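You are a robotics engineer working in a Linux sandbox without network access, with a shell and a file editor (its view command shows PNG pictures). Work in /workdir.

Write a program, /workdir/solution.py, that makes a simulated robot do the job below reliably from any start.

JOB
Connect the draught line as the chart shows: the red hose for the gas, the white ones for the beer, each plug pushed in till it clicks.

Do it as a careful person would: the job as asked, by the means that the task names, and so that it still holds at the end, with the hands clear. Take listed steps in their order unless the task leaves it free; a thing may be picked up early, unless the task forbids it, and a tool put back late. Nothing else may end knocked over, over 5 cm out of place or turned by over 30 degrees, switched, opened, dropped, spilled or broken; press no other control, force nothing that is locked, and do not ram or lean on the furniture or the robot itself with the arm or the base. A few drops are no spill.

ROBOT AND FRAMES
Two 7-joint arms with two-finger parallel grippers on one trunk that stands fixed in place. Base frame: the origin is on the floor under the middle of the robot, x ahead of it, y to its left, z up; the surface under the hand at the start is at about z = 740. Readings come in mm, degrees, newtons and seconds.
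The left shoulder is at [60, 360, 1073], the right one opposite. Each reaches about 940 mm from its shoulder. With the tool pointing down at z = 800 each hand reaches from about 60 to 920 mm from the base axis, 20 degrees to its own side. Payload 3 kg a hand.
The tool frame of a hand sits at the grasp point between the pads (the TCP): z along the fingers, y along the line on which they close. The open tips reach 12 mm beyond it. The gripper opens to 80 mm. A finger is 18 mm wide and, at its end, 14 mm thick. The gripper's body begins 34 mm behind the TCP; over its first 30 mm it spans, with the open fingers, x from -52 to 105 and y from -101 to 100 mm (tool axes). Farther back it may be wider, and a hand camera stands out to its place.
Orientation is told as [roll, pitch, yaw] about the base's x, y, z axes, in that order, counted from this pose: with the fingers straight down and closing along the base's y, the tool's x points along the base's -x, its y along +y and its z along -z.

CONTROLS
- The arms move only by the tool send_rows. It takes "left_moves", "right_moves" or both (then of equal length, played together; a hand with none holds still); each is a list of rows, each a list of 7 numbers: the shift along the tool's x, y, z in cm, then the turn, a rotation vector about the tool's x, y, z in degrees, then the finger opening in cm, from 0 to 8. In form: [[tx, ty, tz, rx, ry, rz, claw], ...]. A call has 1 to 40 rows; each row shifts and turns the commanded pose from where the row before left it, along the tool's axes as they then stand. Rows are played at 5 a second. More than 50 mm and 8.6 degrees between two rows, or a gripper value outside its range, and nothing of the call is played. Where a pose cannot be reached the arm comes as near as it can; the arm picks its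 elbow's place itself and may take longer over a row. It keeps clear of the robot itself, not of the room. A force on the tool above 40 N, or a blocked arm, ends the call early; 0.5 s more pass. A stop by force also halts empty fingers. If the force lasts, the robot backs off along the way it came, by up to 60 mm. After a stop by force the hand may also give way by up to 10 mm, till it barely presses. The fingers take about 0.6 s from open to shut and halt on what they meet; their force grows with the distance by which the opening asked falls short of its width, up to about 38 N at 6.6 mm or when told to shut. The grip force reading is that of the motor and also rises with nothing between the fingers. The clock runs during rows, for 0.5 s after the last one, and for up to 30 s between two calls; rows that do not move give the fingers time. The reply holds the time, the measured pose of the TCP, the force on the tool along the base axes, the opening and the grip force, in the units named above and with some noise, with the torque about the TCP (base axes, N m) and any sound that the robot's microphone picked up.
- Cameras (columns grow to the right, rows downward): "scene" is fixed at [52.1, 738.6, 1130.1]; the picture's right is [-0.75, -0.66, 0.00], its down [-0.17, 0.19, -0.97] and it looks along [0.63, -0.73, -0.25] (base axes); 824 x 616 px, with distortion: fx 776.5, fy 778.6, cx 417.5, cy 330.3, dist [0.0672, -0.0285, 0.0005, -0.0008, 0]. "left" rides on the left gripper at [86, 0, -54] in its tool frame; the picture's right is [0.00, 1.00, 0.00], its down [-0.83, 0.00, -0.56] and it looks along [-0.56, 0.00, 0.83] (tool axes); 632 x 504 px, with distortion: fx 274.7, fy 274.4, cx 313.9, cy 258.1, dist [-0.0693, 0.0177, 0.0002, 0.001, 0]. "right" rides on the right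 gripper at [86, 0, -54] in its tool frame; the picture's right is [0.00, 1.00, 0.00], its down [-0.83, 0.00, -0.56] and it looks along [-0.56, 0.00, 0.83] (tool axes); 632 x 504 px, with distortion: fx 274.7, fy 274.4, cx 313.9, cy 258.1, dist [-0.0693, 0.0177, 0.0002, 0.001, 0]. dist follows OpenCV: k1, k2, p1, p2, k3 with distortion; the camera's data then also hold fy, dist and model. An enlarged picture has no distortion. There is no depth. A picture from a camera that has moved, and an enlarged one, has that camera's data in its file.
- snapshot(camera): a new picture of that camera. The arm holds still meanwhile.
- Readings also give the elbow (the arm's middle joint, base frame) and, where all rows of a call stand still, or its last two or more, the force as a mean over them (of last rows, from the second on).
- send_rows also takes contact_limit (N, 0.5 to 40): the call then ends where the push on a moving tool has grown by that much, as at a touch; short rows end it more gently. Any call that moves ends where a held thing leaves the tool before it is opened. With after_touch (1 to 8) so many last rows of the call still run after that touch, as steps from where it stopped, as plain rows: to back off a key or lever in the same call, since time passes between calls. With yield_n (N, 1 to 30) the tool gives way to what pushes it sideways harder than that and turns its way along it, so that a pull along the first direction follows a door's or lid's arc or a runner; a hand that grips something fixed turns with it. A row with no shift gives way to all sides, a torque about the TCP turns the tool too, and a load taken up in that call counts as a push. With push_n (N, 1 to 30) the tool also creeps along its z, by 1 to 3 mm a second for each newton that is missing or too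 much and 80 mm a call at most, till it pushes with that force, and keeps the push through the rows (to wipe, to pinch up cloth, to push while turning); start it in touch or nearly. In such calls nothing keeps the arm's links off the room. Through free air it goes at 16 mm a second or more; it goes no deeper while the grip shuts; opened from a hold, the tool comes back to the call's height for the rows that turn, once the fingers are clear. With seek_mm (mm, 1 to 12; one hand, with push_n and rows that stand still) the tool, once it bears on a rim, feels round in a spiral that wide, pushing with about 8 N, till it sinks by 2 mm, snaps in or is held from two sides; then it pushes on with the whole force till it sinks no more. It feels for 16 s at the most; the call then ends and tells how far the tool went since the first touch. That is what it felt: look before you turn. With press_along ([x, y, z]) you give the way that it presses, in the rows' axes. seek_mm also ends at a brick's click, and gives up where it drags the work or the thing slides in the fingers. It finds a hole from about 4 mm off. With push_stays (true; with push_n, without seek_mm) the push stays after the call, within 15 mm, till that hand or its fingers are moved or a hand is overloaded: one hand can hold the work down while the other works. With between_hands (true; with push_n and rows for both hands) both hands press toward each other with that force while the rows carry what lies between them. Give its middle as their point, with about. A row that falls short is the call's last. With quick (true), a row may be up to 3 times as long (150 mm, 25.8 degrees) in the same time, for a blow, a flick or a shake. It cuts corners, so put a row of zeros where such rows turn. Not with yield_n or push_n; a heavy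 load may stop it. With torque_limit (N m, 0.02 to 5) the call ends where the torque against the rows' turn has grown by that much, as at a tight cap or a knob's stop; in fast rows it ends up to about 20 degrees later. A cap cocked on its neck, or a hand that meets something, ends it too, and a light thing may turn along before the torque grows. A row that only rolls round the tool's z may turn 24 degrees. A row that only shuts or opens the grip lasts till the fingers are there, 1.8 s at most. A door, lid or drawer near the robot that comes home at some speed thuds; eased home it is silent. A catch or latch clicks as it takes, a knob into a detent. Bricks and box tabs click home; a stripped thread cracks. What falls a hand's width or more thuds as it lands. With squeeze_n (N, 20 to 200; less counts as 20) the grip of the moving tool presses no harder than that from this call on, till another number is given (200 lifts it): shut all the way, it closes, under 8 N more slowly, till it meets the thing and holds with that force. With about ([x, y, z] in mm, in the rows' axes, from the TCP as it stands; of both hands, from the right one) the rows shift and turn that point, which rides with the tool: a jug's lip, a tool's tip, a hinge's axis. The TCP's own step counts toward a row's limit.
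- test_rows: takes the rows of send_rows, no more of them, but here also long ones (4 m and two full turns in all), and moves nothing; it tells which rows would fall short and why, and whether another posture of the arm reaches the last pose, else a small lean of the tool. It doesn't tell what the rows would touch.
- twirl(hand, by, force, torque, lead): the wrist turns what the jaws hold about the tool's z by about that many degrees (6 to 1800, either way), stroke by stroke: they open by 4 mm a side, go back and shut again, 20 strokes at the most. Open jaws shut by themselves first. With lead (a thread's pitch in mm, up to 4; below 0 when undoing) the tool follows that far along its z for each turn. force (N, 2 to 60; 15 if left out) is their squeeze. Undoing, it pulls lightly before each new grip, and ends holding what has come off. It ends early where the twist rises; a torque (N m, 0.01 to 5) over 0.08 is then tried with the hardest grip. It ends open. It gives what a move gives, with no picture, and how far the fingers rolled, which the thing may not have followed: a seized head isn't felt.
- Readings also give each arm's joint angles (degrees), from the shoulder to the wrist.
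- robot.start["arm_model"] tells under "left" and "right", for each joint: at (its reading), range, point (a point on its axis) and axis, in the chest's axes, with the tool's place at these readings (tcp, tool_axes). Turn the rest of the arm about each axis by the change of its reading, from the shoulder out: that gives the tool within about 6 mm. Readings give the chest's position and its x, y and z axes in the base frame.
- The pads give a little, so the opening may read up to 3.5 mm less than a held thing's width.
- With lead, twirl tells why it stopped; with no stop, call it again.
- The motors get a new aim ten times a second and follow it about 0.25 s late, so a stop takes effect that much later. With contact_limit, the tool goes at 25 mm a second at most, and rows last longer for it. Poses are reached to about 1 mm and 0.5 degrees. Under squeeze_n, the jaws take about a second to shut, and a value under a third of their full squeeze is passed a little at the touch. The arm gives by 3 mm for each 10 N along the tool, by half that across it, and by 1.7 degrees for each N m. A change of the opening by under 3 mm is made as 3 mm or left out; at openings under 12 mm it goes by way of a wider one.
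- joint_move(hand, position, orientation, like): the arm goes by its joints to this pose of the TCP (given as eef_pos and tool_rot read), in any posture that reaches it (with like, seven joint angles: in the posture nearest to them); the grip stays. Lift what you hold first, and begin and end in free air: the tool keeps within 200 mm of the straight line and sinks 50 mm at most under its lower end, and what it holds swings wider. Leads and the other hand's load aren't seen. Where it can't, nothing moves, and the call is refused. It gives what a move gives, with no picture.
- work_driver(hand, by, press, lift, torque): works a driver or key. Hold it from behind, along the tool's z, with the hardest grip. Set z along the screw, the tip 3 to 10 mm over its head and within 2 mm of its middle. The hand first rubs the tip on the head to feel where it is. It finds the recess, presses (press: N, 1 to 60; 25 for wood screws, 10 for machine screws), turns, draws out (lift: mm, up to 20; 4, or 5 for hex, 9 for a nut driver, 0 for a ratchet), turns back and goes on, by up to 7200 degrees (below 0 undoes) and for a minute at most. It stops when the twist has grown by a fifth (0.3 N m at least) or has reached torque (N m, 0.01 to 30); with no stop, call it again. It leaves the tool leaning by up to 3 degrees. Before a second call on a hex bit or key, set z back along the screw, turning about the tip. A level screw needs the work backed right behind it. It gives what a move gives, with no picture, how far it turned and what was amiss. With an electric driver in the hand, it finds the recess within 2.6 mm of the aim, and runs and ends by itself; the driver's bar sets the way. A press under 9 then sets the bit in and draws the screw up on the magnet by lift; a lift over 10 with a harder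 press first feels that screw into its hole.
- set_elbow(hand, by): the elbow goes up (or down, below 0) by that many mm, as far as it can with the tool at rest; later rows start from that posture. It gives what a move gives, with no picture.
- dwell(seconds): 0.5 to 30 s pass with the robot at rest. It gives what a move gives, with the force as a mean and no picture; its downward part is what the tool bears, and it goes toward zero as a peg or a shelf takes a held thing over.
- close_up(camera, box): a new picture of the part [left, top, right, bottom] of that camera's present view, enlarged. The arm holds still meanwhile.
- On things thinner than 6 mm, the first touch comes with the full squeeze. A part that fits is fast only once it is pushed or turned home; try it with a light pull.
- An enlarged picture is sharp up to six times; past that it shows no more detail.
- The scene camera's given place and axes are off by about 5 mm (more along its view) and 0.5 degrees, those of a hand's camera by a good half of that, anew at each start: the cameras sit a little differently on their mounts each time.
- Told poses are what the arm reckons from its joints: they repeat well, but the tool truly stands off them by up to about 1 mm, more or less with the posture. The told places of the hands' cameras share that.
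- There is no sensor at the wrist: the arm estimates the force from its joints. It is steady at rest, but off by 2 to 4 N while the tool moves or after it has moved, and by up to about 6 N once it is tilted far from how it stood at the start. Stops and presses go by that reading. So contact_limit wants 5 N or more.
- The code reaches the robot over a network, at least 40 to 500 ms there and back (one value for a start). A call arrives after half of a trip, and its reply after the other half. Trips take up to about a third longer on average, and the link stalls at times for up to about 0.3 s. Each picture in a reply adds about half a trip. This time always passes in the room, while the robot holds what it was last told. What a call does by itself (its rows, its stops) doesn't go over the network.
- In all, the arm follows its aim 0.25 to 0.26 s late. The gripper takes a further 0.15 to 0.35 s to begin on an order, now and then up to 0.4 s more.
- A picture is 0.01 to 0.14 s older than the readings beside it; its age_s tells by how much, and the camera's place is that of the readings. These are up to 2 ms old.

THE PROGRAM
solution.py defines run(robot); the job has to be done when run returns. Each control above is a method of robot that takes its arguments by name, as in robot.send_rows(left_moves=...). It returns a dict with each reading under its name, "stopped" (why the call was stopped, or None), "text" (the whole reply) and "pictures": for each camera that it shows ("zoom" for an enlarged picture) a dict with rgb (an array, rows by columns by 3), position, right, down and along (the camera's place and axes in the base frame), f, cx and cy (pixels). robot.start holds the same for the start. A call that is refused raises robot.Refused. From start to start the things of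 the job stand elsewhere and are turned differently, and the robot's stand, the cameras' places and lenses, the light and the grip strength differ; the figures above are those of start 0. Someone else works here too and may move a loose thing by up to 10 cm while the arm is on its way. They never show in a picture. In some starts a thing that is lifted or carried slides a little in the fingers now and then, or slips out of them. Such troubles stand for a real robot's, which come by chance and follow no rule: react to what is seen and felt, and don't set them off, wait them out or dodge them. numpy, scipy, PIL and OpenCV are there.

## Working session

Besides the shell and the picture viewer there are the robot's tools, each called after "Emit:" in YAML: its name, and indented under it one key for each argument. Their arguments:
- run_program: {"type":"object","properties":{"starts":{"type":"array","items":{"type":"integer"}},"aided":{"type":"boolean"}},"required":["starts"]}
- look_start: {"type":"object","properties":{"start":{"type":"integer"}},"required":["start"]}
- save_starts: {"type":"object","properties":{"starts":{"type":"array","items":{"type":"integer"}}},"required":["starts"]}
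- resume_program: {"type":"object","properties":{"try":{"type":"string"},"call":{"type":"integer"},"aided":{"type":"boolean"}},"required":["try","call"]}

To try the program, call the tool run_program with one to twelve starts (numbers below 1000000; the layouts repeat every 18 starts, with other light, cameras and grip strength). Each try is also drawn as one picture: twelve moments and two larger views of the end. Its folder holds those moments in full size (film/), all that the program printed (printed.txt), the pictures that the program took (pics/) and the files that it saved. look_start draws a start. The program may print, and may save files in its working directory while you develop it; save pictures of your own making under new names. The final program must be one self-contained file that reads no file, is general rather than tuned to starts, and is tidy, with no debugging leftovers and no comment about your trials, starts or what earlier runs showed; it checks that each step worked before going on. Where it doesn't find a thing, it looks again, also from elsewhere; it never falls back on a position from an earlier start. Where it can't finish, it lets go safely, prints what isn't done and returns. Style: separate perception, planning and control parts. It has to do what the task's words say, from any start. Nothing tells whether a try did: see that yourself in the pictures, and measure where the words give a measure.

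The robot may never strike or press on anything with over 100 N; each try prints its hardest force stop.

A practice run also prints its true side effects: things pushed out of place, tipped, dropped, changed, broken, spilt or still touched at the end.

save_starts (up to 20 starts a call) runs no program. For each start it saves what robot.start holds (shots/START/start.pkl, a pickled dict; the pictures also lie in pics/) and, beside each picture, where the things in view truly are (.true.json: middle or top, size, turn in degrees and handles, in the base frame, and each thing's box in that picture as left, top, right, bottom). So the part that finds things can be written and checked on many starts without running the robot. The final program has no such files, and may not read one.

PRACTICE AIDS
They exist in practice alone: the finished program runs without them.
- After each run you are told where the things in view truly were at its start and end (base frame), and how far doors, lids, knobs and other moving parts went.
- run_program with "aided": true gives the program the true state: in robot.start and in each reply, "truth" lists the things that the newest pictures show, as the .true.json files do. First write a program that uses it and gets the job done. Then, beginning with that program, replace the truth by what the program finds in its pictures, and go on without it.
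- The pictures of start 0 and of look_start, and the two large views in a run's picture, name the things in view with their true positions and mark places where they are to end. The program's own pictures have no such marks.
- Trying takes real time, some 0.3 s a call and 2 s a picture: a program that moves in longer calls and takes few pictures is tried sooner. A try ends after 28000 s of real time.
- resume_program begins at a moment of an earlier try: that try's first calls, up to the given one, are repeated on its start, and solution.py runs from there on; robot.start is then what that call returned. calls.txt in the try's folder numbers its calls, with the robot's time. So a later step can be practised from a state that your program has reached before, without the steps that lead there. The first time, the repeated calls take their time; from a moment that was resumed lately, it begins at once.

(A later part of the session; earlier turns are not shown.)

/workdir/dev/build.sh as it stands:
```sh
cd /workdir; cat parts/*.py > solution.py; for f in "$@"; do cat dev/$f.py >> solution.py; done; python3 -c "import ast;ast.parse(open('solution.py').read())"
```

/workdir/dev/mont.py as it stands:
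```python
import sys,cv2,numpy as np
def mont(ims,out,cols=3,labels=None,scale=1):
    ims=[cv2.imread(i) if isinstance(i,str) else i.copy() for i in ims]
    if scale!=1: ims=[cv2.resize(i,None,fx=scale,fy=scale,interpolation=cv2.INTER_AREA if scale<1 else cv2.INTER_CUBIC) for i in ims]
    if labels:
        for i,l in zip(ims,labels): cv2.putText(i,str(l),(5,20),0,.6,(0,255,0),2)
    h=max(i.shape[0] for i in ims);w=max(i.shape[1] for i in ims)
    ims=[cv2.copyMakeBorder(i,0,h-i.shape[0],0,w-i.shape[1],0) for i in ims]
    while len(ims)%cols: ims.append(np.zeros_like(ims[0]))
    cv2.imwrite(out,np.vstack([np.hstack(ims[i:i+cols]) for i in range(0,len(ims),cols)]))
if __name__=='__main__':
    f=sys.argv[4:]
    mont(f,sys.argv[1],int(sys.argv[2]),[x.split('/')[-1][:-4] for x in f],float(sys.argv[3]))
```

```bash
cd /workdir && cat parts/40_control.py parts/50_job.py
```

```text
# ---------------------------------------------------------------------------------------------
# Control
# ---------------------------------------------------------------------------------------------

CAMERA_MOUNT = np.array([86.0, 0.0, -54.0, 0.0, 0.0, 0.0])
HOVER_Z = BENCH_Z + 250
PUSH = 28.0


class Hand:
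    """One arm with its gripper and camera. Rows count from the pose last told, which is kept here."""

    def __init__(self, robot, side):
        self.robot, self.side = robot, side
        self.arm = Arm(robot.start, side)
        self.mount = CAMERA_MOUNT
        self.clicked = False
        self.note(robot.start)
        self.aim, self.opening = (self.position, self.axes), 80.0
        self.lens = robot.start["pictures"][side]
        self.lens_axes = {key: self.axes.T @ self.lens[key] for key in ("right", "down", "along")}
        self.parked = False

    def note(self, reply):
        self.position = np.array(reply[self.side + "_eef_pos"], float)
        self.axes = Rotation.from_euler("xyz", reply[self.side + "_tool_rot"], degrees=True).as_matrix() @ FINGERS_DOWN
        self.width = reply[self.side + "_grip_width"]
        self.clicked |= any(line.startswith("heard") and ("snap" in line or "click" in line)
                            for line in reply["text"].splitlines())

    def rows_through(self, poses, step, turn):
        place, axes = self.aim
        rows = []
        for goal, goal_axes in poses:
            whole = Rotation.from_matrix(axes.T @ goal_axes).as_rotvec(degrees=True)
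            count = int(max(1, np.ceil(np.linalg.norm(goal - place) / step), np.ceil(np.linalg.norm(whole) / turn)))
            for _ in range(count):
                rows.append([*(axes.T @ (goal - place) / count / 10), *(whole / count), self.opening / 10])
                axes = axes @ Rotation.from_rotvec(whole / count, degrees=True).as_matrix()
            place = goal
        return np.array(rows).tolist()

    def send(self, rows, **options):
        """Play rows; returns whether they ran to their end."""
        self.parked = False
        for first in range(0, len(rows), 40):
            reply = self.robot.send_rows(**{self.side + "_moves": rows[first:first + 40]}, **options)
            self.note(reply)
            place, axes = self.aim
            for row in rows[first:first + 40]:
                place = place + 10 * axes @ row[:3]
                axes = axes @ Rotation.from_rotvec(row[3:6], degrees=True).as_matrix()
            short = np.linalg.norm(place - self.position) > 4 or np.trace(axes.T @ self.axes) < 2.995
            self.aim = (self.position, self.axes) if reply["stopped"] or short or "push_n" in options else (place, axes)
            if reply["stopped"] or short and "push_n" not in options:
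                return False
        return True

    def move(self, *poses, step=40.0, turn=8.0, **options):
        return self.send(self.rows_through(poses, step, turn), **options)

    def shift(self, offset, **options):
        return self.move((self.aim[0] + offset, self.aim[1]), **options)

    def in_reach(self, *poses):
        rows = self.rows_through(poses, 1000.0, 90.0)
        return "fall short" not in self.robot.test_rows(**{self.side + "_moves": rows})["text"]

    def grip(self, opening):
        self.opening = opening
        self.send([[0, 0, 0, 0, 0, 0, opening / 10]] * 2)

    def push(self, seek):
        """Press toward the appliances, feeling round by `seek` mm for the socket."""
        self.send([[0, 0, 0, 0, 0, 0, self.opening / 10]] * 5, push_n=PUSH, seek_mm=seek,
                  press_along=(self.axes.T @ X).tolist())

    def rise(self):
        if self.position[2] < HOVER_Z - 5:
            self.shift((HOVER_Z - self.aim[0][2]) * Z)

    def jump(self, place, axes, yaw):
        """Go to a pose high above the bench, in the posture that suits that yaw."""
        self.parked = False
        posture, _ = self.arm.posture(place, axes, yaw)
        angles = Rotation.from_matrix(axes @ FINGERS_DOWN).as_euler("xyz", degrees=True)
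        try:
            self.note(self.robot.joint_move(hand=self.side, position=place.tolist(), orientation=angles.tolist(),
                                            like=posture.tolist()))
        except self.robot.Refused as refusal:
            raise Trouble(f"the {self.side} hand cannot get there: {refusal}") from None
        if np.linalg.norm(self.position - place) > 5:
            self.aim = (self.position, self.axes)
            raise Trouble(f"the {self.side} hand stopped on its way")
        self.aim = (place, axes)

    def park(self):
        if not self.parked:
            self.rise()
            self.jump(np.array([350.0, -480.0 * self.arm.sign, BENCH_Z + 380]), FINGERS_DOWN, 0.0)
            self.parked = True

    def place_camera(self, eye, yaw, tilt, roll=0.0):
        axes = hand_axes(yaw, tilt, roll)
        self.jump(eye - axes @ self.mount[:3], axes, yaw)

    def look(self, points=None):
        """A picture; with `points`, an enlarged one of the part that holds them."""
        if points is None:
            reply = self.robot.snapshot(camera=self.side)
        else:
            lens = dict(self.lens, **{key: self.axes @ axis for key, axis in self.lens_axes.items()})
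            uv = View(lens, self.position, self.axes, self.mount).project(points)
            size = np.array(self.lens["rgb"].shape[1::-1])
            low = np.clip(uv.min(axis=0), 0, size - 60)
            high = np.clip(uv.max(axis=0), low + 60, size)
            reply = self.robot.close_up(camera=self.side, box=np.r_[low, high].astype(int).tolist())
        return View(next(iter(reply["pictures"].values())), self.position, self.axes, self.mount)

    def look_round(self, point, reach):
        return self.look(point + np.c_[grid((-reach, reach), (-reach, reach)), np.zeros(4)])


def hover(hand, grip, height):
    """Bring the upright, open hand over the place of a grip."""
    hand.jump(np.r_[grip.start[:2], HOVER_Z], hand_axes(grip.start[2]), grip.start[2])
    hand.opening = grip.opening
    if not hand.shift((BENCH_Z + height - HOVER_Z) * Z):
        raise Trouble("the place is out of reach")


def aim_at_plug(hand, move):
    """Look at the plug from two heights; returns the pose in which to grip its body."""
    grip, colour = move.grip, move.hose.colour
    seen = move.hose.ends[grip.link > 0]

    def grip_pose(plug):
        middle = plug.centre - grip.back * heading(plug.yaw)
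        return floor_poses(np.r_[middle[:2], grip.start[2] + wrap(plug.yaw - seen.yaw)], grip.tilt)

    hover(hand, grip, 140)
    views = [hand.look_round(seen.centre, 40)]
    plug, contrast = fit_plug(views, colour, seen, 8)
    if contrast < 0.7 or abs(plug.yaw - seen.yaw) > 15:
        raise Trouble("the plug is not where it was")
    place, axes = grip_pose(plug)
    if not hand.move((place + 55 * Z, axes), step=20):
        raise Trouble("the plug is out of reach")
    views.append(hand.look_round(plug.centre, 30))
    plug, contrast = fit_plug(views, colour, plug, 2)
    if contrast < 0.55:
        raise Trouble("the plug has moved or does not lie flat")
    return grip_pose(plug)


def aim_at_stretch(hand, move):
    """Look along the stretch of hose from close by; returns the pose in which to grip it."""
    grip = move.grip
    hover(hand, grip, 80)
    spot = move.hose.points[np.linalg.norm(move.hose.points[:, :2] - grip.start[:2], axis=1).argmin()]
    spot = np.r_[grip.start[:2], spot[2]]
    shift, contrast = find_stretch(hand.look_round(spot, 35), move.hose.colour, spot, grip.start[2])
    if contrast < 0.6:
        raise Trouble("the hose is not where it was")
    place, axes = floor_poses(grip.start, 0.0)
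    return place + shift * heading(grip.start[2] + 90), axes


def lower(hand, place, axes):
    """Lower the open fingers to the bench."""
    hand.move((np.r_[place[:2], place[2] + 50], axes), step=20)
    if not hand.move((place, axes), step=10, contact_limit=9) and hand.position[2] > place[2] + 1.5:
        raise Trouble("the fingers met something")


def close_on(hand, grip):
    hand.grip(0.0)
    if not grip.on_plug and hand.width < 2:     # the hose may hang higher than the pads reach
        hand.grip(grip.opening)
        hand.shift(20 * Z)
        hand.grip(0.0)
    check_hold(hand, grip)


def check_hold(hand, grip):
    wanted = 2 * (PLUG_RADIUS if grip.on_plug else HOSE_RADIUS)
    if not wanted - 3.5 < hand.width < wanted + 2.5:
        raise Trouble(f"the fingers are {hand.width:.0f} mm apart, not {wanted:.0f}")


def pick_route(hand, scene, move, first):
    """A route for the move that the arm can play, at best one that leaves the wrist unwound."""
    grip, ending, proof = move.grip, [], []
    if grip.kind == INSERT:
        place, axes = socket_pose(scene.sockets[grip.port], grip.port, grip.roll, HOME + 4)
        ending, proof = [(place, axes)], [(place - 60 * X, axes), (place - 60 * X + 40 * Z, FINGERS_DOWN)]
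    for extra in (ending + proof, ending):
        for route in routes(scene, move):
            if hand.in_reach(first, *route, *extra):
                return route
    raise Trouble("the move is out of reach")


def carry(hand, route):
    if not hand.move(*route, step=18, turn=7, contact_limit=14):
        raise Trouble("the hose has caught on something")


def plug_in(hand, socket, grip, too_high):
    """Push the plug in hand into the socket till it clicks; the hand holds it `too_high` by so much."""
    def pose(depth):
        place, axes = socket_pose(socket, grip.port, grip.roll, depth)
        return place + too_high * Z, axes

    hand.clicked = False
    for seek in (5, 9):
        hand.move(pose(-20), step=15, contact_limit=20)
        hand.move(pose(-3), step=10, contact_limit=8)
        check_hold(hand, grip)
        hand.push(seek)
        if not hand.clicked and hand.position[0] > pose(6)[0][0]:
            hand.shift((pose(HOME + 9)[0][0] - hand.position[0]) * X, step=1.2, contact_limit=34)
        if hand.clicked:
            hand.grip(PLUG_OPENING)
            hand.shift(-50 * hand.axes[:, 2], step=15)
            return
    raise Trouble("the plug does not click")


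def let_go(hand, face_x, grip):
    """Put down what the hand still holds, clear of the appliances, and rise."""
    if hand.opening == 0:
        if hand.width > 2 and hand.position[2] > floor_height(grip.tilt) + 10:
            if grip.kind == INSERT:
                hand.shift(min(face_x - 130 - hand.position[0], 0.0) * X, step=15, contact_limit=20)
                hand.move((hand.aim[0], hand_axes(yaw_of(hand.axes[:, 1]) - 90, grip.tilt)), contact_limit=20)
            hand.shift((floor_height(grip.tilt) + 3 - hand.aim[0][2]) * Z, step=10, contact_limit=8)
        hand.grip(grip.opening)
    hand.rise()


# ---------------------------------------------------------------------------------------------
# The job
# ---------------------------------------------------------------------------------------------

# Views of the sockets, as for the right hand: offset along the row, distance, yaw, tilt, roll.
SOCKET_VIEWS = ((-20, 270, 0, 25, 0), (-50, 260, -30, 22, 0), (110, 260, 0, 28, 0),
                (80, 280, 35, 22, 0), (100, 280, 0, 12, 22), (0, 280, 0, 12, -22))
ROW_LENGTH = 340.0          # roughly, from the filter to the middle of the other half of the row
MOST_MOVES = 50


class Job:
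    def __init__(self, robot):
        self.hands = {side: Hand(robot, side) for side in ("left", "right")}
        self.hand = self.hands["right"]
        self.random = np.random.default_rng(0)
        self.sockets = {}       # as each arm reckons them
        self.clicked = []       # the ports in which a plug has clicked
        self.scene = None

    def use(self, side):
        """Make that hand the working one; the other gets out of its way."""
        self.hands["left" if side == "right" else "right"].park()
        self.hand = self.hands[side]
        self.hand.rise()
        return self.hand

    def find_sockets(self):
        for x, y in ((450, -150), (520, -60), (420, -260), (450, -150)):
            try:
                hand = self.use("right")
                hand.jump(np.array([x, y, BENCH_Z + 340.0]), FINGERS_DOWN, 0.0)
                rough = find_filter(hand.look())
                if rough is None:
                    raise Trouble("the filter is not in view")
                views = {side: self.view_sockets(side, rough) for side in ("right", "left")}
                self.sockets, mounts = measure_sockets(views, {s: h.mount for s, h in self.hands.items()}, rough[0])
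            except Trouble as trouble:
                print("Looking again:", trouble)
            else:
                for side, hand in self.hands.items():
                    hand.mount = mounts[side]
                return
        raise Trouble("the sockets were not found")

    def view_sockets(self, side, rough):
        hand, views = self.use(side), []
        sign = hand.arm.sign
        for offset, distance, yaw, tilt, roll in SOCKET_VIEWS:
            target = np.array([rough[0], rough[1] + ROW_LENGTH * (side == "left") + sign * offset, BENCH_Z + 50])
            sight = hand_axes(sign * yaw, tilt, sign * roll) @ [-0.45, 0.0, 0.893]
            hand.place_camera(target - distance * sight, sign * yaw, tilt, sign * roll)
            views.append(hand.look())
        return views

    def survey(self, aside=0.0):
        """Look down on the bench and trace the hoses."""
        hand = self.use(self.hand.side)
        sockets = self.sockets[hand.side]
        places = np.array(list(sockets.values()))
        face_x, middle = places[:, 0].mean(), (places[:, 1].min() + places[:, 1].max()) / 2
        hand.place_camera(np.array([face_x - 215, middle + aside, BENCH_Z + 420]), 0.0, -8.0)
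        tiles = [hand.look(np.c_[grid((face_x - 340, face_x + 25), middle + np.array(ys)), np.full(4, BENCH_Z)])
                 for ys in ((-385, 12), (-12, 390))]
        bench = BenchMap(tiles, face_x, (middle - 395, middle + 395))
        area = self.scene.area if self.scene else bench.free_area()
        seated = [seated_end(port, sockets[port]) for port in self.clicked]
        seated = [end for end in seated if bench.holds_plug(end, COLOUR_OF[end.port])]
        hoses = []
        for colour in ("red", "white"):
            ends = [end for end in seated if COLOUR_OF[end.port] == colour] + find_plugs(bench, colour, seated)
            hoses += trace_hoses(bench, colour, ends, area, self.scene.hoses if self.scene else [])
        self.scene = Scene(sockets, area, hoses, tuple(end.port for end in seated))

    def missing(self):
        """The lines of the chart that the last look does not show as connected."""
        done = [set(hose.ports) for hose in self.scene.hoses] if self.scene else []
        return [ports for _, *ports in CHART if set(ports) not in done]

    def carry_out(self, move):
        grip = move.grip
        hand = self.use(grip.side)
        try:
            if grip.kind == RAKE:
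                hover(hand, grip, 80)
                place, axes = floor_poses(grip.start, grip.tilt)
            else:
                place, axes = aim_at_plug(hand, move) if grip.on_plug else aim_at_stretch(hand, move)
            route = pick_route(hand, self.scene, move, (place, axes))
            lower(hand, place, axes)
            too_high = hand.position[2] - place[2]
            if grip.kind != RAKE:
                close_on(hand, grip)
            carry(hand, route)
            if grip.kind == INSERT:
                plug_in(hand, self.sockets[grip.side][grip.port], grip, too_high)
                self.clicked = [port for port in self.clicked if port != grip.port] + [grip.port]
        finally:
            let_go(hand, self.scene.face_x, grip)

    def connect(self):
        arms = {side: hand.arm for side, hand in self.hands.items()}
        failed, spent, idle = [], Counter(), 0
        for _ in range(MOST_MOVES):
            self.survey(aside=(0, 70, -70, 130, -130)[idle])
            if not self.missing():
                return
            move = choose_move(self.scene, arms, failed, spent, self.random)
            idle = 0 if move else idle + 1
            if idle == 5:
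                return
            if move:
                spent.update(move.ports)
                try:
                    self.carry_out(move)
                except Trouble as trouble:
                    print("Trying anew:", trouble)
                    failed.append((move.grip.side, move.grip.start))
                else:
                    if move.grip.kind == INSERT:
                        spent.clear()

    def finish(self):
        for hand in self.hands.values():
            hand.park()


def run(robot):
    job = Job(robot)
    try:
        job.find_sockets()
        job.connect()
    except (Trouble, robot.Refused) as trouble:
        print("Giving up:", trouble)
    job.finish()
    missing = job.missing()
    for first, second in missing:
        print(f"Not done: {first} to {second}")
    if not missing:
        print("All four lines are connected.")
```

```bash
cd /workdir && sed -n 322,398p parts/30_planning.py; sh dev/build.sh wrap stereo; cat dev/show.py dev/lib.py
```

```text
        self.scene, self.hose, self.arms, self.failed, self.random = scene, hose, arms, failed, random
        self.chain = chain_of(hose)
        self.loose = [link for link, end in zip(PLUG_LINKS, hose.ends) if not (end and end.port)]
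        self.seated = [link for link in PLUG_LINKS if link not in self.loose]
        self.ports = [port for port in ports if self.leaves_room(port)]
        others = [other for other in scene.hoses if other is not hose]
        self.others = np.concatenate([np.zeros((0, 4))] + [hose_balls(other) for other in others])
        hanging = self.others[:, 2] > BENCH_Z + 15
        self.hanging = self.others[hanging]
        self.lying_tree = cKDTree(np.r_[self.others[~hanging, :2], [[0.0, 0.0]]])
        self.plug_tree = cKDTree([end.centre[:2] for other in others for end in other.ends
                                  if end and not end.port] + [[0.0, 0.0]])

    def leaves_room(self, port):
        """Whether the hand has room at a socket, and still has at the others once it is taken."""
        after = replace(self.scene, taken=self.scene.taken + (port,))
        return roll_for(self.scene, port) is not None and all(
            roll_for(after, p) is not None or roll_for(self.scene, p) is None for p in COLOUR_OF if p not in after.taken)

    def room_cost(self, starts, tilt, opening, own, spare=0.0):
        """Cost of setting the open hand down at (x, y, yaw); `own` are balls of the hose itself."""
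        places, axes = floor_poses(starts, tilt)
        fingers = (finger_box(opening),)
        inside = np.minimum(places[:, 0] - self.scene.area[0], places[:, 1] - self.scene.area[1])
        return (shortfall(self.scene.firm_gap(places, axes), 10 + spare, 3)
                + shortfall(gap_to_balls(fingers, places, axes, self.others), 5 + spare, 0)
                + shortfall(gap_to_balls(fingers, places, axes, own), 4 + spare / 2, 0)
                + 0.6 * ramp(gap_to_balls((CAMERA_BOX,), places, axes, self.others), 3, -5)
                + shortfall(inside, 10, -5))

    def reach_cost(self, side, starts, tilt):
        return strain_cost(self.arms[side].strain(*floor_poses(starts, tilt), starts[..., 2]))

    def plug_options(self, chains, link, port, second, spare=0.0):
        """(side, start poses, costs) of taking the plug at `link` of each chain to `port`.

        The hose is to run from socket to socket without a loop: for the first plug it has to bend
        toward the other socket, and the `second` has to turn the way that makes it do so.
        """
        tilt, back = plug_hold(port)
        toward_tip = chains if link else chains[:, ::-1]
        yaws = link_yaws(toward_tip)
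        bend, yaws = yaws[:, -1] - yaws[:, 0], yaws[:, -1]
        wanted_bend = np.copysign(180.0, self.scene.sockets[MATE_OF[port]][1] - self.scene.sockets[port][1])
        way = heading(yaws)[:, :2]
        places = toward_tip[:, -1] - (PLUG_TIP + back) * way
        crossed = self.lying_tree.query(places[:, None] + np.arange(-25, 36, 12)[:, None] * way[:, None])[0].min(axis=1)
        cost = (self.room_cost(np.c_[places, yaws], tilt, PLUG_OPENING, chain_balls(chains, link), spare)
                + ramp(crossed, 12 + spare / 2, 6) + 2 * BLOCKED * (bend * wanted_bend < 0) * (not second))
        at_socket = socket_pose(self.scene.sockets[port], port, 0.0, HOME)
        for side, arm in self.arms.items():
            starts = np.c_[places, arm.within_range(yaws)]
            looped = second and np.abs(starts[:, 2] - (bend - wanted_bend)) > 180
            yield side, starts, (cost + BLOCKED * looped + self.reach_cost(side, starts, tilt)
                                 + strain_cost(arm.strain(*at_socket, 0.0)))

    def insert_grips(self):
        for link, port in itertools.product(self.loose, self.ports):
            if self.hose.ends[link > 0]:
                tilt, back = plug_hold(port)
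                for side, starts, costs in self.plug_options(self.chain[None], link, port, bool(self.seated)):
                    yield Grip(INSERT, side, starts[0], PLUG_OPENING, costs[0], tilt, link, back, port,
                               roll_for(self.scene, port))

    def pull_grips(self):
        """Grips on a loose plug or on a straight stretch; the pads would flick a bend straight."""
        yaws = link_yaws(self.chain)
        for link in range(len(LINKS)):
            if link in PLUG_LINKS:
                if link in self.seated or not self.hose.ends[link > 0]:
                    continue
                yaw = yaws[link] + 180 * (link == 0)
                middle = self.chain[-1 if link else 0] - PLUG_TIP * heading(yaw)[:2]
                holds, opening, cost = ((0, 0.0, 0.0), (180, 0.0, 0.0), (0, 25.0, 6.0)), PLUG_OPENING, 0.0
            else:
                if any(abs(STATIONS[link] - STATIONS[seat]) < 170 for seat in self.seated):
                    continue
exec(open('/workdir/dev/lib.py').read())
def load(run):
    D=pickle.load(open(run+'/rec.pkl','rb'));out=[]
    for r in D['rec']:
        if r[0]=='bench': out.append(dict(tiles=r[1],args=r[2],move=None))
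        if r[0]=='scene':
            s=r[1];o=out[-1];o['raw']=s
            o['scene']=Scene(s['sockets'],s['area'],[Hose(c,tuple(e and End(**e) for e in E),p,ce) for c,E,p,ce in s['hoses']],s['taken'])
        if r[0]=='move':
            m=r[1];o=out[-1];o['move']=Move(o['scene'].hoses[m['hose']],Grip(**m['grip']),m['controls'],m['cost'],m['outcome']);o['ok']=m['ok']
    return D['start'],[o for o in out if 'scene' in o]
def bench_of(o): return BenchMap([View(*t,o['raw']['mount']) for t in o['tiles']],*o['args'])
if __name__=='__main__':
    st,O=load(sys.argv[1]);ims=[]
    a,z=(int(sys.argv[2]),int(sys.argv[3])) if len(sys.argv)>2 else (0,99)
    for k,o in list(enumerate(O))[a:z]:
        b=bench_of(o);s=o['scene'];im=draw(b,s.hoses,[e for h in s.hoses for e in h.ends if e],s.area)
        im=im.copy()
        if o['move']:
            im[:60]=0;draw_move(b,im,o['move']);im[40:70]=im[5:35]
        cv2.putText(im,'%d %s'%(k,'' if o.get('ok',True) else 'FAILED'),(640,62),0,.7,(0,255,255),2)
        ims.append(im[40:])
    n=len(ims);mont(ims,'view/m.png',2 if n<=6 else 3,scale=1 if n<=6 else .8)
import glob,pickle,sys,time,json,os
sys.path.insert(0,'/workdir/dev')
for _f in sorted(glob.glob('/workdir/parts/*.py')): exec(compile(open(_f).read(),_f,'exec'))
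from mont import mont
np.set_printoptions(precision=1,suppress=True,linewidth=200)
SH={0:(0,0),1:(-50,-50),2:(0,50),3:(50,50),4:(0,-50),5:(100,100),6:(-50,50),7:(50,100),8:(50,-50),9:(100,0),10:(100,50),11:(100,-50),12:(50,50),13:(100,-50),14:(100,100),15:(100,50),16:(100,0),17:(-50,0)}
def draw(b,hoses,ends=(),area=None):
    im=np.clip(b.image[:,:,::-1]*85,0,255).astype(np.uint8).copy()
    cols=[(0,160,0),(255,60,0),(200,0,200),(0,200,255),(255,255,0),(0,100,255),(100,100,255)]
    for h,c in zip(hoses,cols):
        cv2.polylines(im,[np.int32(b.pixel(h.points).round())],False,c,1)
        u=b.pixel(h.points[len(h.points)//2]).astype(int)
        cv2.putText(im,'%d/%d'%(arc_lengths(h.points)[-1],h.certainty),(int(u[0])+4,int(u[1])-4),0,.45,(0,255,255))
    for e in ends:
        a,t=b.pixel([e.centre,e.centre+PLUG_TIP*heading(e.yaw)]).round().astype(int).tolist()
        cv2.line(im,a,t,(0,255,0),1);cv2.circle(im,a,3,(0,0,0) if e.doubt<.3 else (0,0,255),-1)
    if area:
        f,r,l=area;p=b.pixel([[b.face_x,r,745],[f,r,745],[f,l,745],[b.face_x,l,745]]);cv2.polylines(im,[np.int32(p)],False,(0,255,0))
    return im
def draw_move(b,im,m):
    px=lambda P:np.int32(b.pixel(np.c_[P[:,:2],np.full(len(P),745.)]).round())
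    g=m.grip;pl,ax,yw=path_poses(m.controls,g.tilt,g.roll,LIFT[g.kind])
    cv2.polylines(im,[px(np.r_[[g.start[:2]],pl[:,:2]])],False,(0,255,255) if g.port else (255,255,0),1)
    for p,y in list(zip(pl,yw))[3::7]+[(np.r_[g.start[:2],0],g.start[2])]:
        q=px(np.array([p,p+16*heading(y)]));cv2.arrowedLine(im,q[0].tolist(),q[1].tolist(),(0,255,255),1,tipLength=.4)
    cv2.polylines(im,[px(m.outcome)],False,(255,120,255),2)
    cv2.putText(im,'%s %s %.2f (%.2f)'%(g.side,g.port or g.kind,m.cost,g.cost),(10,25),0,.6,(0,255,0),2)
    return im
```

Emit:
run_program:
  starts: [0,6,7,11]

```text
start 0: the program ran to its end; ended at 464 s after 246 calls; force stops 1, the hardest at 40 N; side effects: none; picture: runs/011_start0/film.png
truly, at the start (base frame, mm): red hose middle [642.0, 176.0, 744.0]; hose plug middle [573.0, 66.0, 748.0], turned -22.0 degrees; hose plug middle [622.0, 40.0, 748.0], turned -19.0 degrees; white hose middle [482.0, 223.0, 744.0]; hose plug middle [448.0, 93.0, 748.0], turned 1.0 degrees; hose plug middle [504.0, 90.0, 748.0], turned 1.0 degrees; white hose middle [599.0, -208.0, 744.0]; hose plug middle [579.0, -75.0, 748.0], turned 0.0 degrees; hose plug middle [635.0, -79.0, 748.0], turned 0.0 degrees; white hose middle [491.0, -154.0, 744.0]; hose plug middle [476.0, -20.0, 748.0], turned -2.0 degrees; hose plug middle [532.0, -26.0, 748.0], turned -2.0 degrees; notched divider middle [515.0, 395.0, 780.0], turned 0.0 degrees; stubby bottle middle [647.0, 407.0, 824.0], turned -15.0 degrees; thumb nut middle [462.0, 480.0, 747.0], turned -90.0 degrees; locking peg middle [517.0, 496.0, 749.0], turned -90.0 degrees
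truly, at the end (base frame, mm): red hose middle [552.0, 240.0, 769.0]; hose plug middle [679.0, 199.0, 792.0], turned -105.0 degrees; hose plug middle [679.0, 300.0, 792.0], turned -89.0 degrees; white hose middle [569.0, 13.0, 775.0]; hose plug middle [679.0, -126.0, 792.0], turned -75.0 degrees; hose plug middle [679.0, 151.0, 792.0], turned -98.0 degrees; white hose middle [567.0, -157.0, 769.0]; hose plug middle [679.0, -27.0, 792.0], turned 52.0 degrees; hose plug middle [679.0, -270.0, 792.0], turned 41.0 degrees; white hose middle [560.0, -69.0, 770.0]; hose plug middle [679.0, 37.0, 792.0], turned -94.0 degrees; hose plug middle [679.0, -174.0, 792.0], turned -105.0 degrees; thumb nut middle [462.0, 480.0, 747.0], turned -90.0 degrees; notched divider middle [515.0, 395.0, 780.0], turned 0.0 degrees; thumb nut middle [462.0, 535.0, 747.0], turned -90.0 degrees; locking peg middle [517.0, 496.0, 749.0], turned -90.0 degrees
All four lines are connected.
IIpIIIIII cpu 30

start 6: the program ran to its end; ended at 397 s after 206 calls; force stops 0; side effects: none; picture: runs/011_start6/film.png
truly, at the start (base frame, mm): red hose middle [481.0, 192.0, 744.0]; hose plug middle [532.0, 68.0, 748.0], turned 38.0 degrees; hose plug middle [578.0, 100.0, 748.0], turned 39.0 degrees; white hose middle [477.0, 340.0, 745.0]; hose plug middle [469.0, 219.0, 748.0], turned -92.0 degrees; hose plug middle [534.0, 215.0, 748.0], turned -6.0 degrees; white hose middle [604.0, -114.0, 744.0]; hose plug middle [550.0, -4.0, 748.0], turned 35.0 degrees; hose plug middle [599.0, 24.0, 748.0], turned 37.0 degrees; white hose middle [439.0, -168.0, 744.0]; hose plug middle [383.0, -45.0, 748.0], turned 16.0 degrees; hose plug middle [438.0, -34.0, 748.0],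 turned 16.0 degrees; stubby bottle middle [597.0, 457.0, 824.0], turned -15.0 degrees; stubby bottle middle [683.0, 457.0, 824.0], turned -65.0 degrees; stubby bottle middle [597.0, 543.0, 824.0], turned -40.0 degrees; notched divider middle [465.0, 445.0, 780.0], turned 0.0 degrees
truly, at the end (base frame, mm): red hose middle [544.0, 227.0, 780.0]; hose plug middle [629.0, 249.0, 792.0], turned -93.0 degrees; hose plug middle [629.0, 349.0, 792.0], turned -88.0 degrees; white hose middle [556.0, 93.0, 764.0]; hose plug middle [629.0, -75.0, 792.0], turned 91.0 degrees; hose plug middle [668.0, 148.0, 748.0], turned -157.0 degrees; white hose middle [604.0, -114.0, 744.0]; hose plug middle [550.0, -4.0, 748.0], turned 35.0 degrees; hose plug middle [599.0, 24.0, 748.0], turned 37.0 degrees; white hose middle [510.0, -17.0, 770.0]; hose plug middle [629.0, 87.0, 792.0], turned -94.0 degrees; hose plug middle [629.0, -124.0, 792.0], turned -97.0 degrees; notched divider middle [465.0, 445.0, 780.0], turned 0.0 degrees; thumb nut middle [412.0, 530.0, 747.0], turned -90.0 degrees; thumb nut middle [412.0, 585.0, 747.0], turned -90.0 degrees; locking peg middle [467.0, 546.0, 749.0], turned -90.0 degrees
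Not done: CO2 OUT to KEG GAS
Not done: KEG BEER to FILTER IN
Not done: COOLER OUT to TAP IN
pIII!III cpu 35

start 7: the program ran to its end; ended at 384 s after 212 calls; force stops 1, the hardest at 40 N; side effects: gas plug a on the floor; gas plug b on the floor; beer plug a on the floor; beer plug b on the floor; picture: runs/011_start7/film.png
truly, at the start (base frame, mm): red hose middle [679.0, 256.0, 744.0]; hose plug middle [653.0, 124.0, 748.0], turned 4.0 degrees; hose plug middle [709.0, 125.0, 748.0], turned 4.0 degrees; white hose middle [488.0, 384.0, 744.0]; hose plug middle [513.0, 252.0, 748.0], turned 27.0 degrees; hose plug middle [565.0, 273.0, 748.0], turned 27.0 degrees; white hose middle [598.0, -89.0, 747.0]; hose plug middle [624.0, 42.0, 749.0], turned -157.0 degrees; hose plug middle [667.0, 25.0, 748.0], turned 158.0 degrees; white hose middle [543.0, -95.0, 744.0]; hose plug middle [518.0, 37.0, 748.0], turned 7.0 degrees; hose plug middle [561.0, 35.0, 748.0], turned 12.0 degrees; notched divider middle [565.0, 495.0, 780.0], turned 0.0 degrees; stubby bottle middle [697.0, 507.0, 824.0], turned -15.0 degrees; thumb nut middle [512.0, 580.0, 747.0], turned -90.0 degrees; locking peg middle [567.0, 596.0, 749.0], turned -90.0 degrees
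truly, at the end (base frame, mm): red hose middle [316.0, 255.0, 4.0]; hose plug middle [368.0, 373.0, 8.0], turned 179.0 degrees; hose plug middle [325.0, 391.0, 8.0], turned 166.0 degrees; white hose middle [416.0, 453.0, 5.0]; hose plug middle [435.0, 314.0, 10.0], turned -96.0 degrees; hose plug middle [343.0, 335.0, 9.0], turned -108.0 degrees; white hose middle [616.0, -56.0, 770.0]; hose plug middle [729.0, 72.0, 792.0], turned -77.0 degrees; hose plug middle [729.0, -170.0, 792.0], turned -71.0 degrees; white hose middle [610.0, 32.0, 771.0]; hose plug middle [729.0, 137.0, 792.0], turned -89.0 degrees; hose plug middle [729.0, -74.0, 792.0], turned -96.0 degrees; notched divider middle [565.0, 495.0, 780.0], turned 0.0 degrees; thumb nut middle [512.0, 580.0, 747.0], turned -90.0 degrees; thumb nut middle [512.0, 635.0, 747.0], turned -90.0 degrees
Not done: CO2 OUT to KEG GAS
Not done: KEG BEER to FILTER IN
pIpIppIIp! cpu 40

start 11: the program ran to its end; ended at 979 s after 444 calls; force stops 5, the hardest at 46 N; side effects: none; picture: runs/011_start11/film.png
truly, at the start (base frame, mm): red hose middle [664.0, 126.0, 751.0]; hose plug middle [654.0, -8.0, 748.0], turned 14.0 degrees; hose plug middle [709.0, 0.0, 748.0], turned 21.0 degrees; white hose middle [680.0, 252.0, 744.0]; hose plug middle [575.0, 169.0, 748.0], turned -36.0 degrees; hose plug middle [617.0, 133.0, 748.0], turned -28.0 degrees; white hose middle [684.0, -228.0, 744.0]; hose plug middle [660.0, -99.0, 748.0], turned 3.0 degrees; hose plug middle [707.0, -94.0, 748.0], turned 6.0 degrees; white hose middle [583.0, -285.0, 745.0]; hose plug middle [549.0, -166.0, 751.0], turned -62.0 degrees; hose plug middle [581.0, -153.0, 748.0], turned 168.0 degrees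; notched divider middle [615.0, 345.0, 780.0], turned 0.0 degrees; stubby bottle middle [751.0, 366.0, 824.0], turned -17.0 degrees; thumb nut middle [562.0, 430.0, 747.0], turned -90.0 degrees; locking peg middle [617.0, 446.0, 749.0], turned -90.0 degrees
truly, at the end (base frame, mm): red hose middle [677.0, 10.0, 797.0]; hose plug middle [777.0, 149.0, 792.0], turned -90.0 degrees; hose plug middle [516.0, -59.0, 752.0], turned 125.0 degrees; white hose middle [580.0, 71.0, 749.0]; hose plug middle [667.0, -55.0, 764.0], turned -105.0 degrees; hose plug middle [728.0, 114.0, 748.0], turned 97.0 degrees; white hose middle [665.0, -197.0, 768.0]; hose plug middle [779.0, -77.0, 792.0], turned -53.0 degrees; hose plug middle [779.0, -320.0, 792.0], turned -13.0 degrees; white hose middle [584.0, -51.0, 756.0]; hose plug middle [460.0, -108.0, 643.0], turned 112.0 degrees; hose plug middle [779.0, -13.0, 791.0], turned -97.0 degrees; thumb nut middle [562.0, 485.0, 747.0], turned -90.0 degrees; thumb nut middle [562.0, 430.0, 747.0], turned -90.0 degrees
Not done: CO2 OUT to KEG GAS
Not done: KEG BEER to FILTER IN
Not done: FILTER OUT to COOLER IN
III!pIIppIpp!Ipppp!pppp!p!ppI! cpu 97
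```

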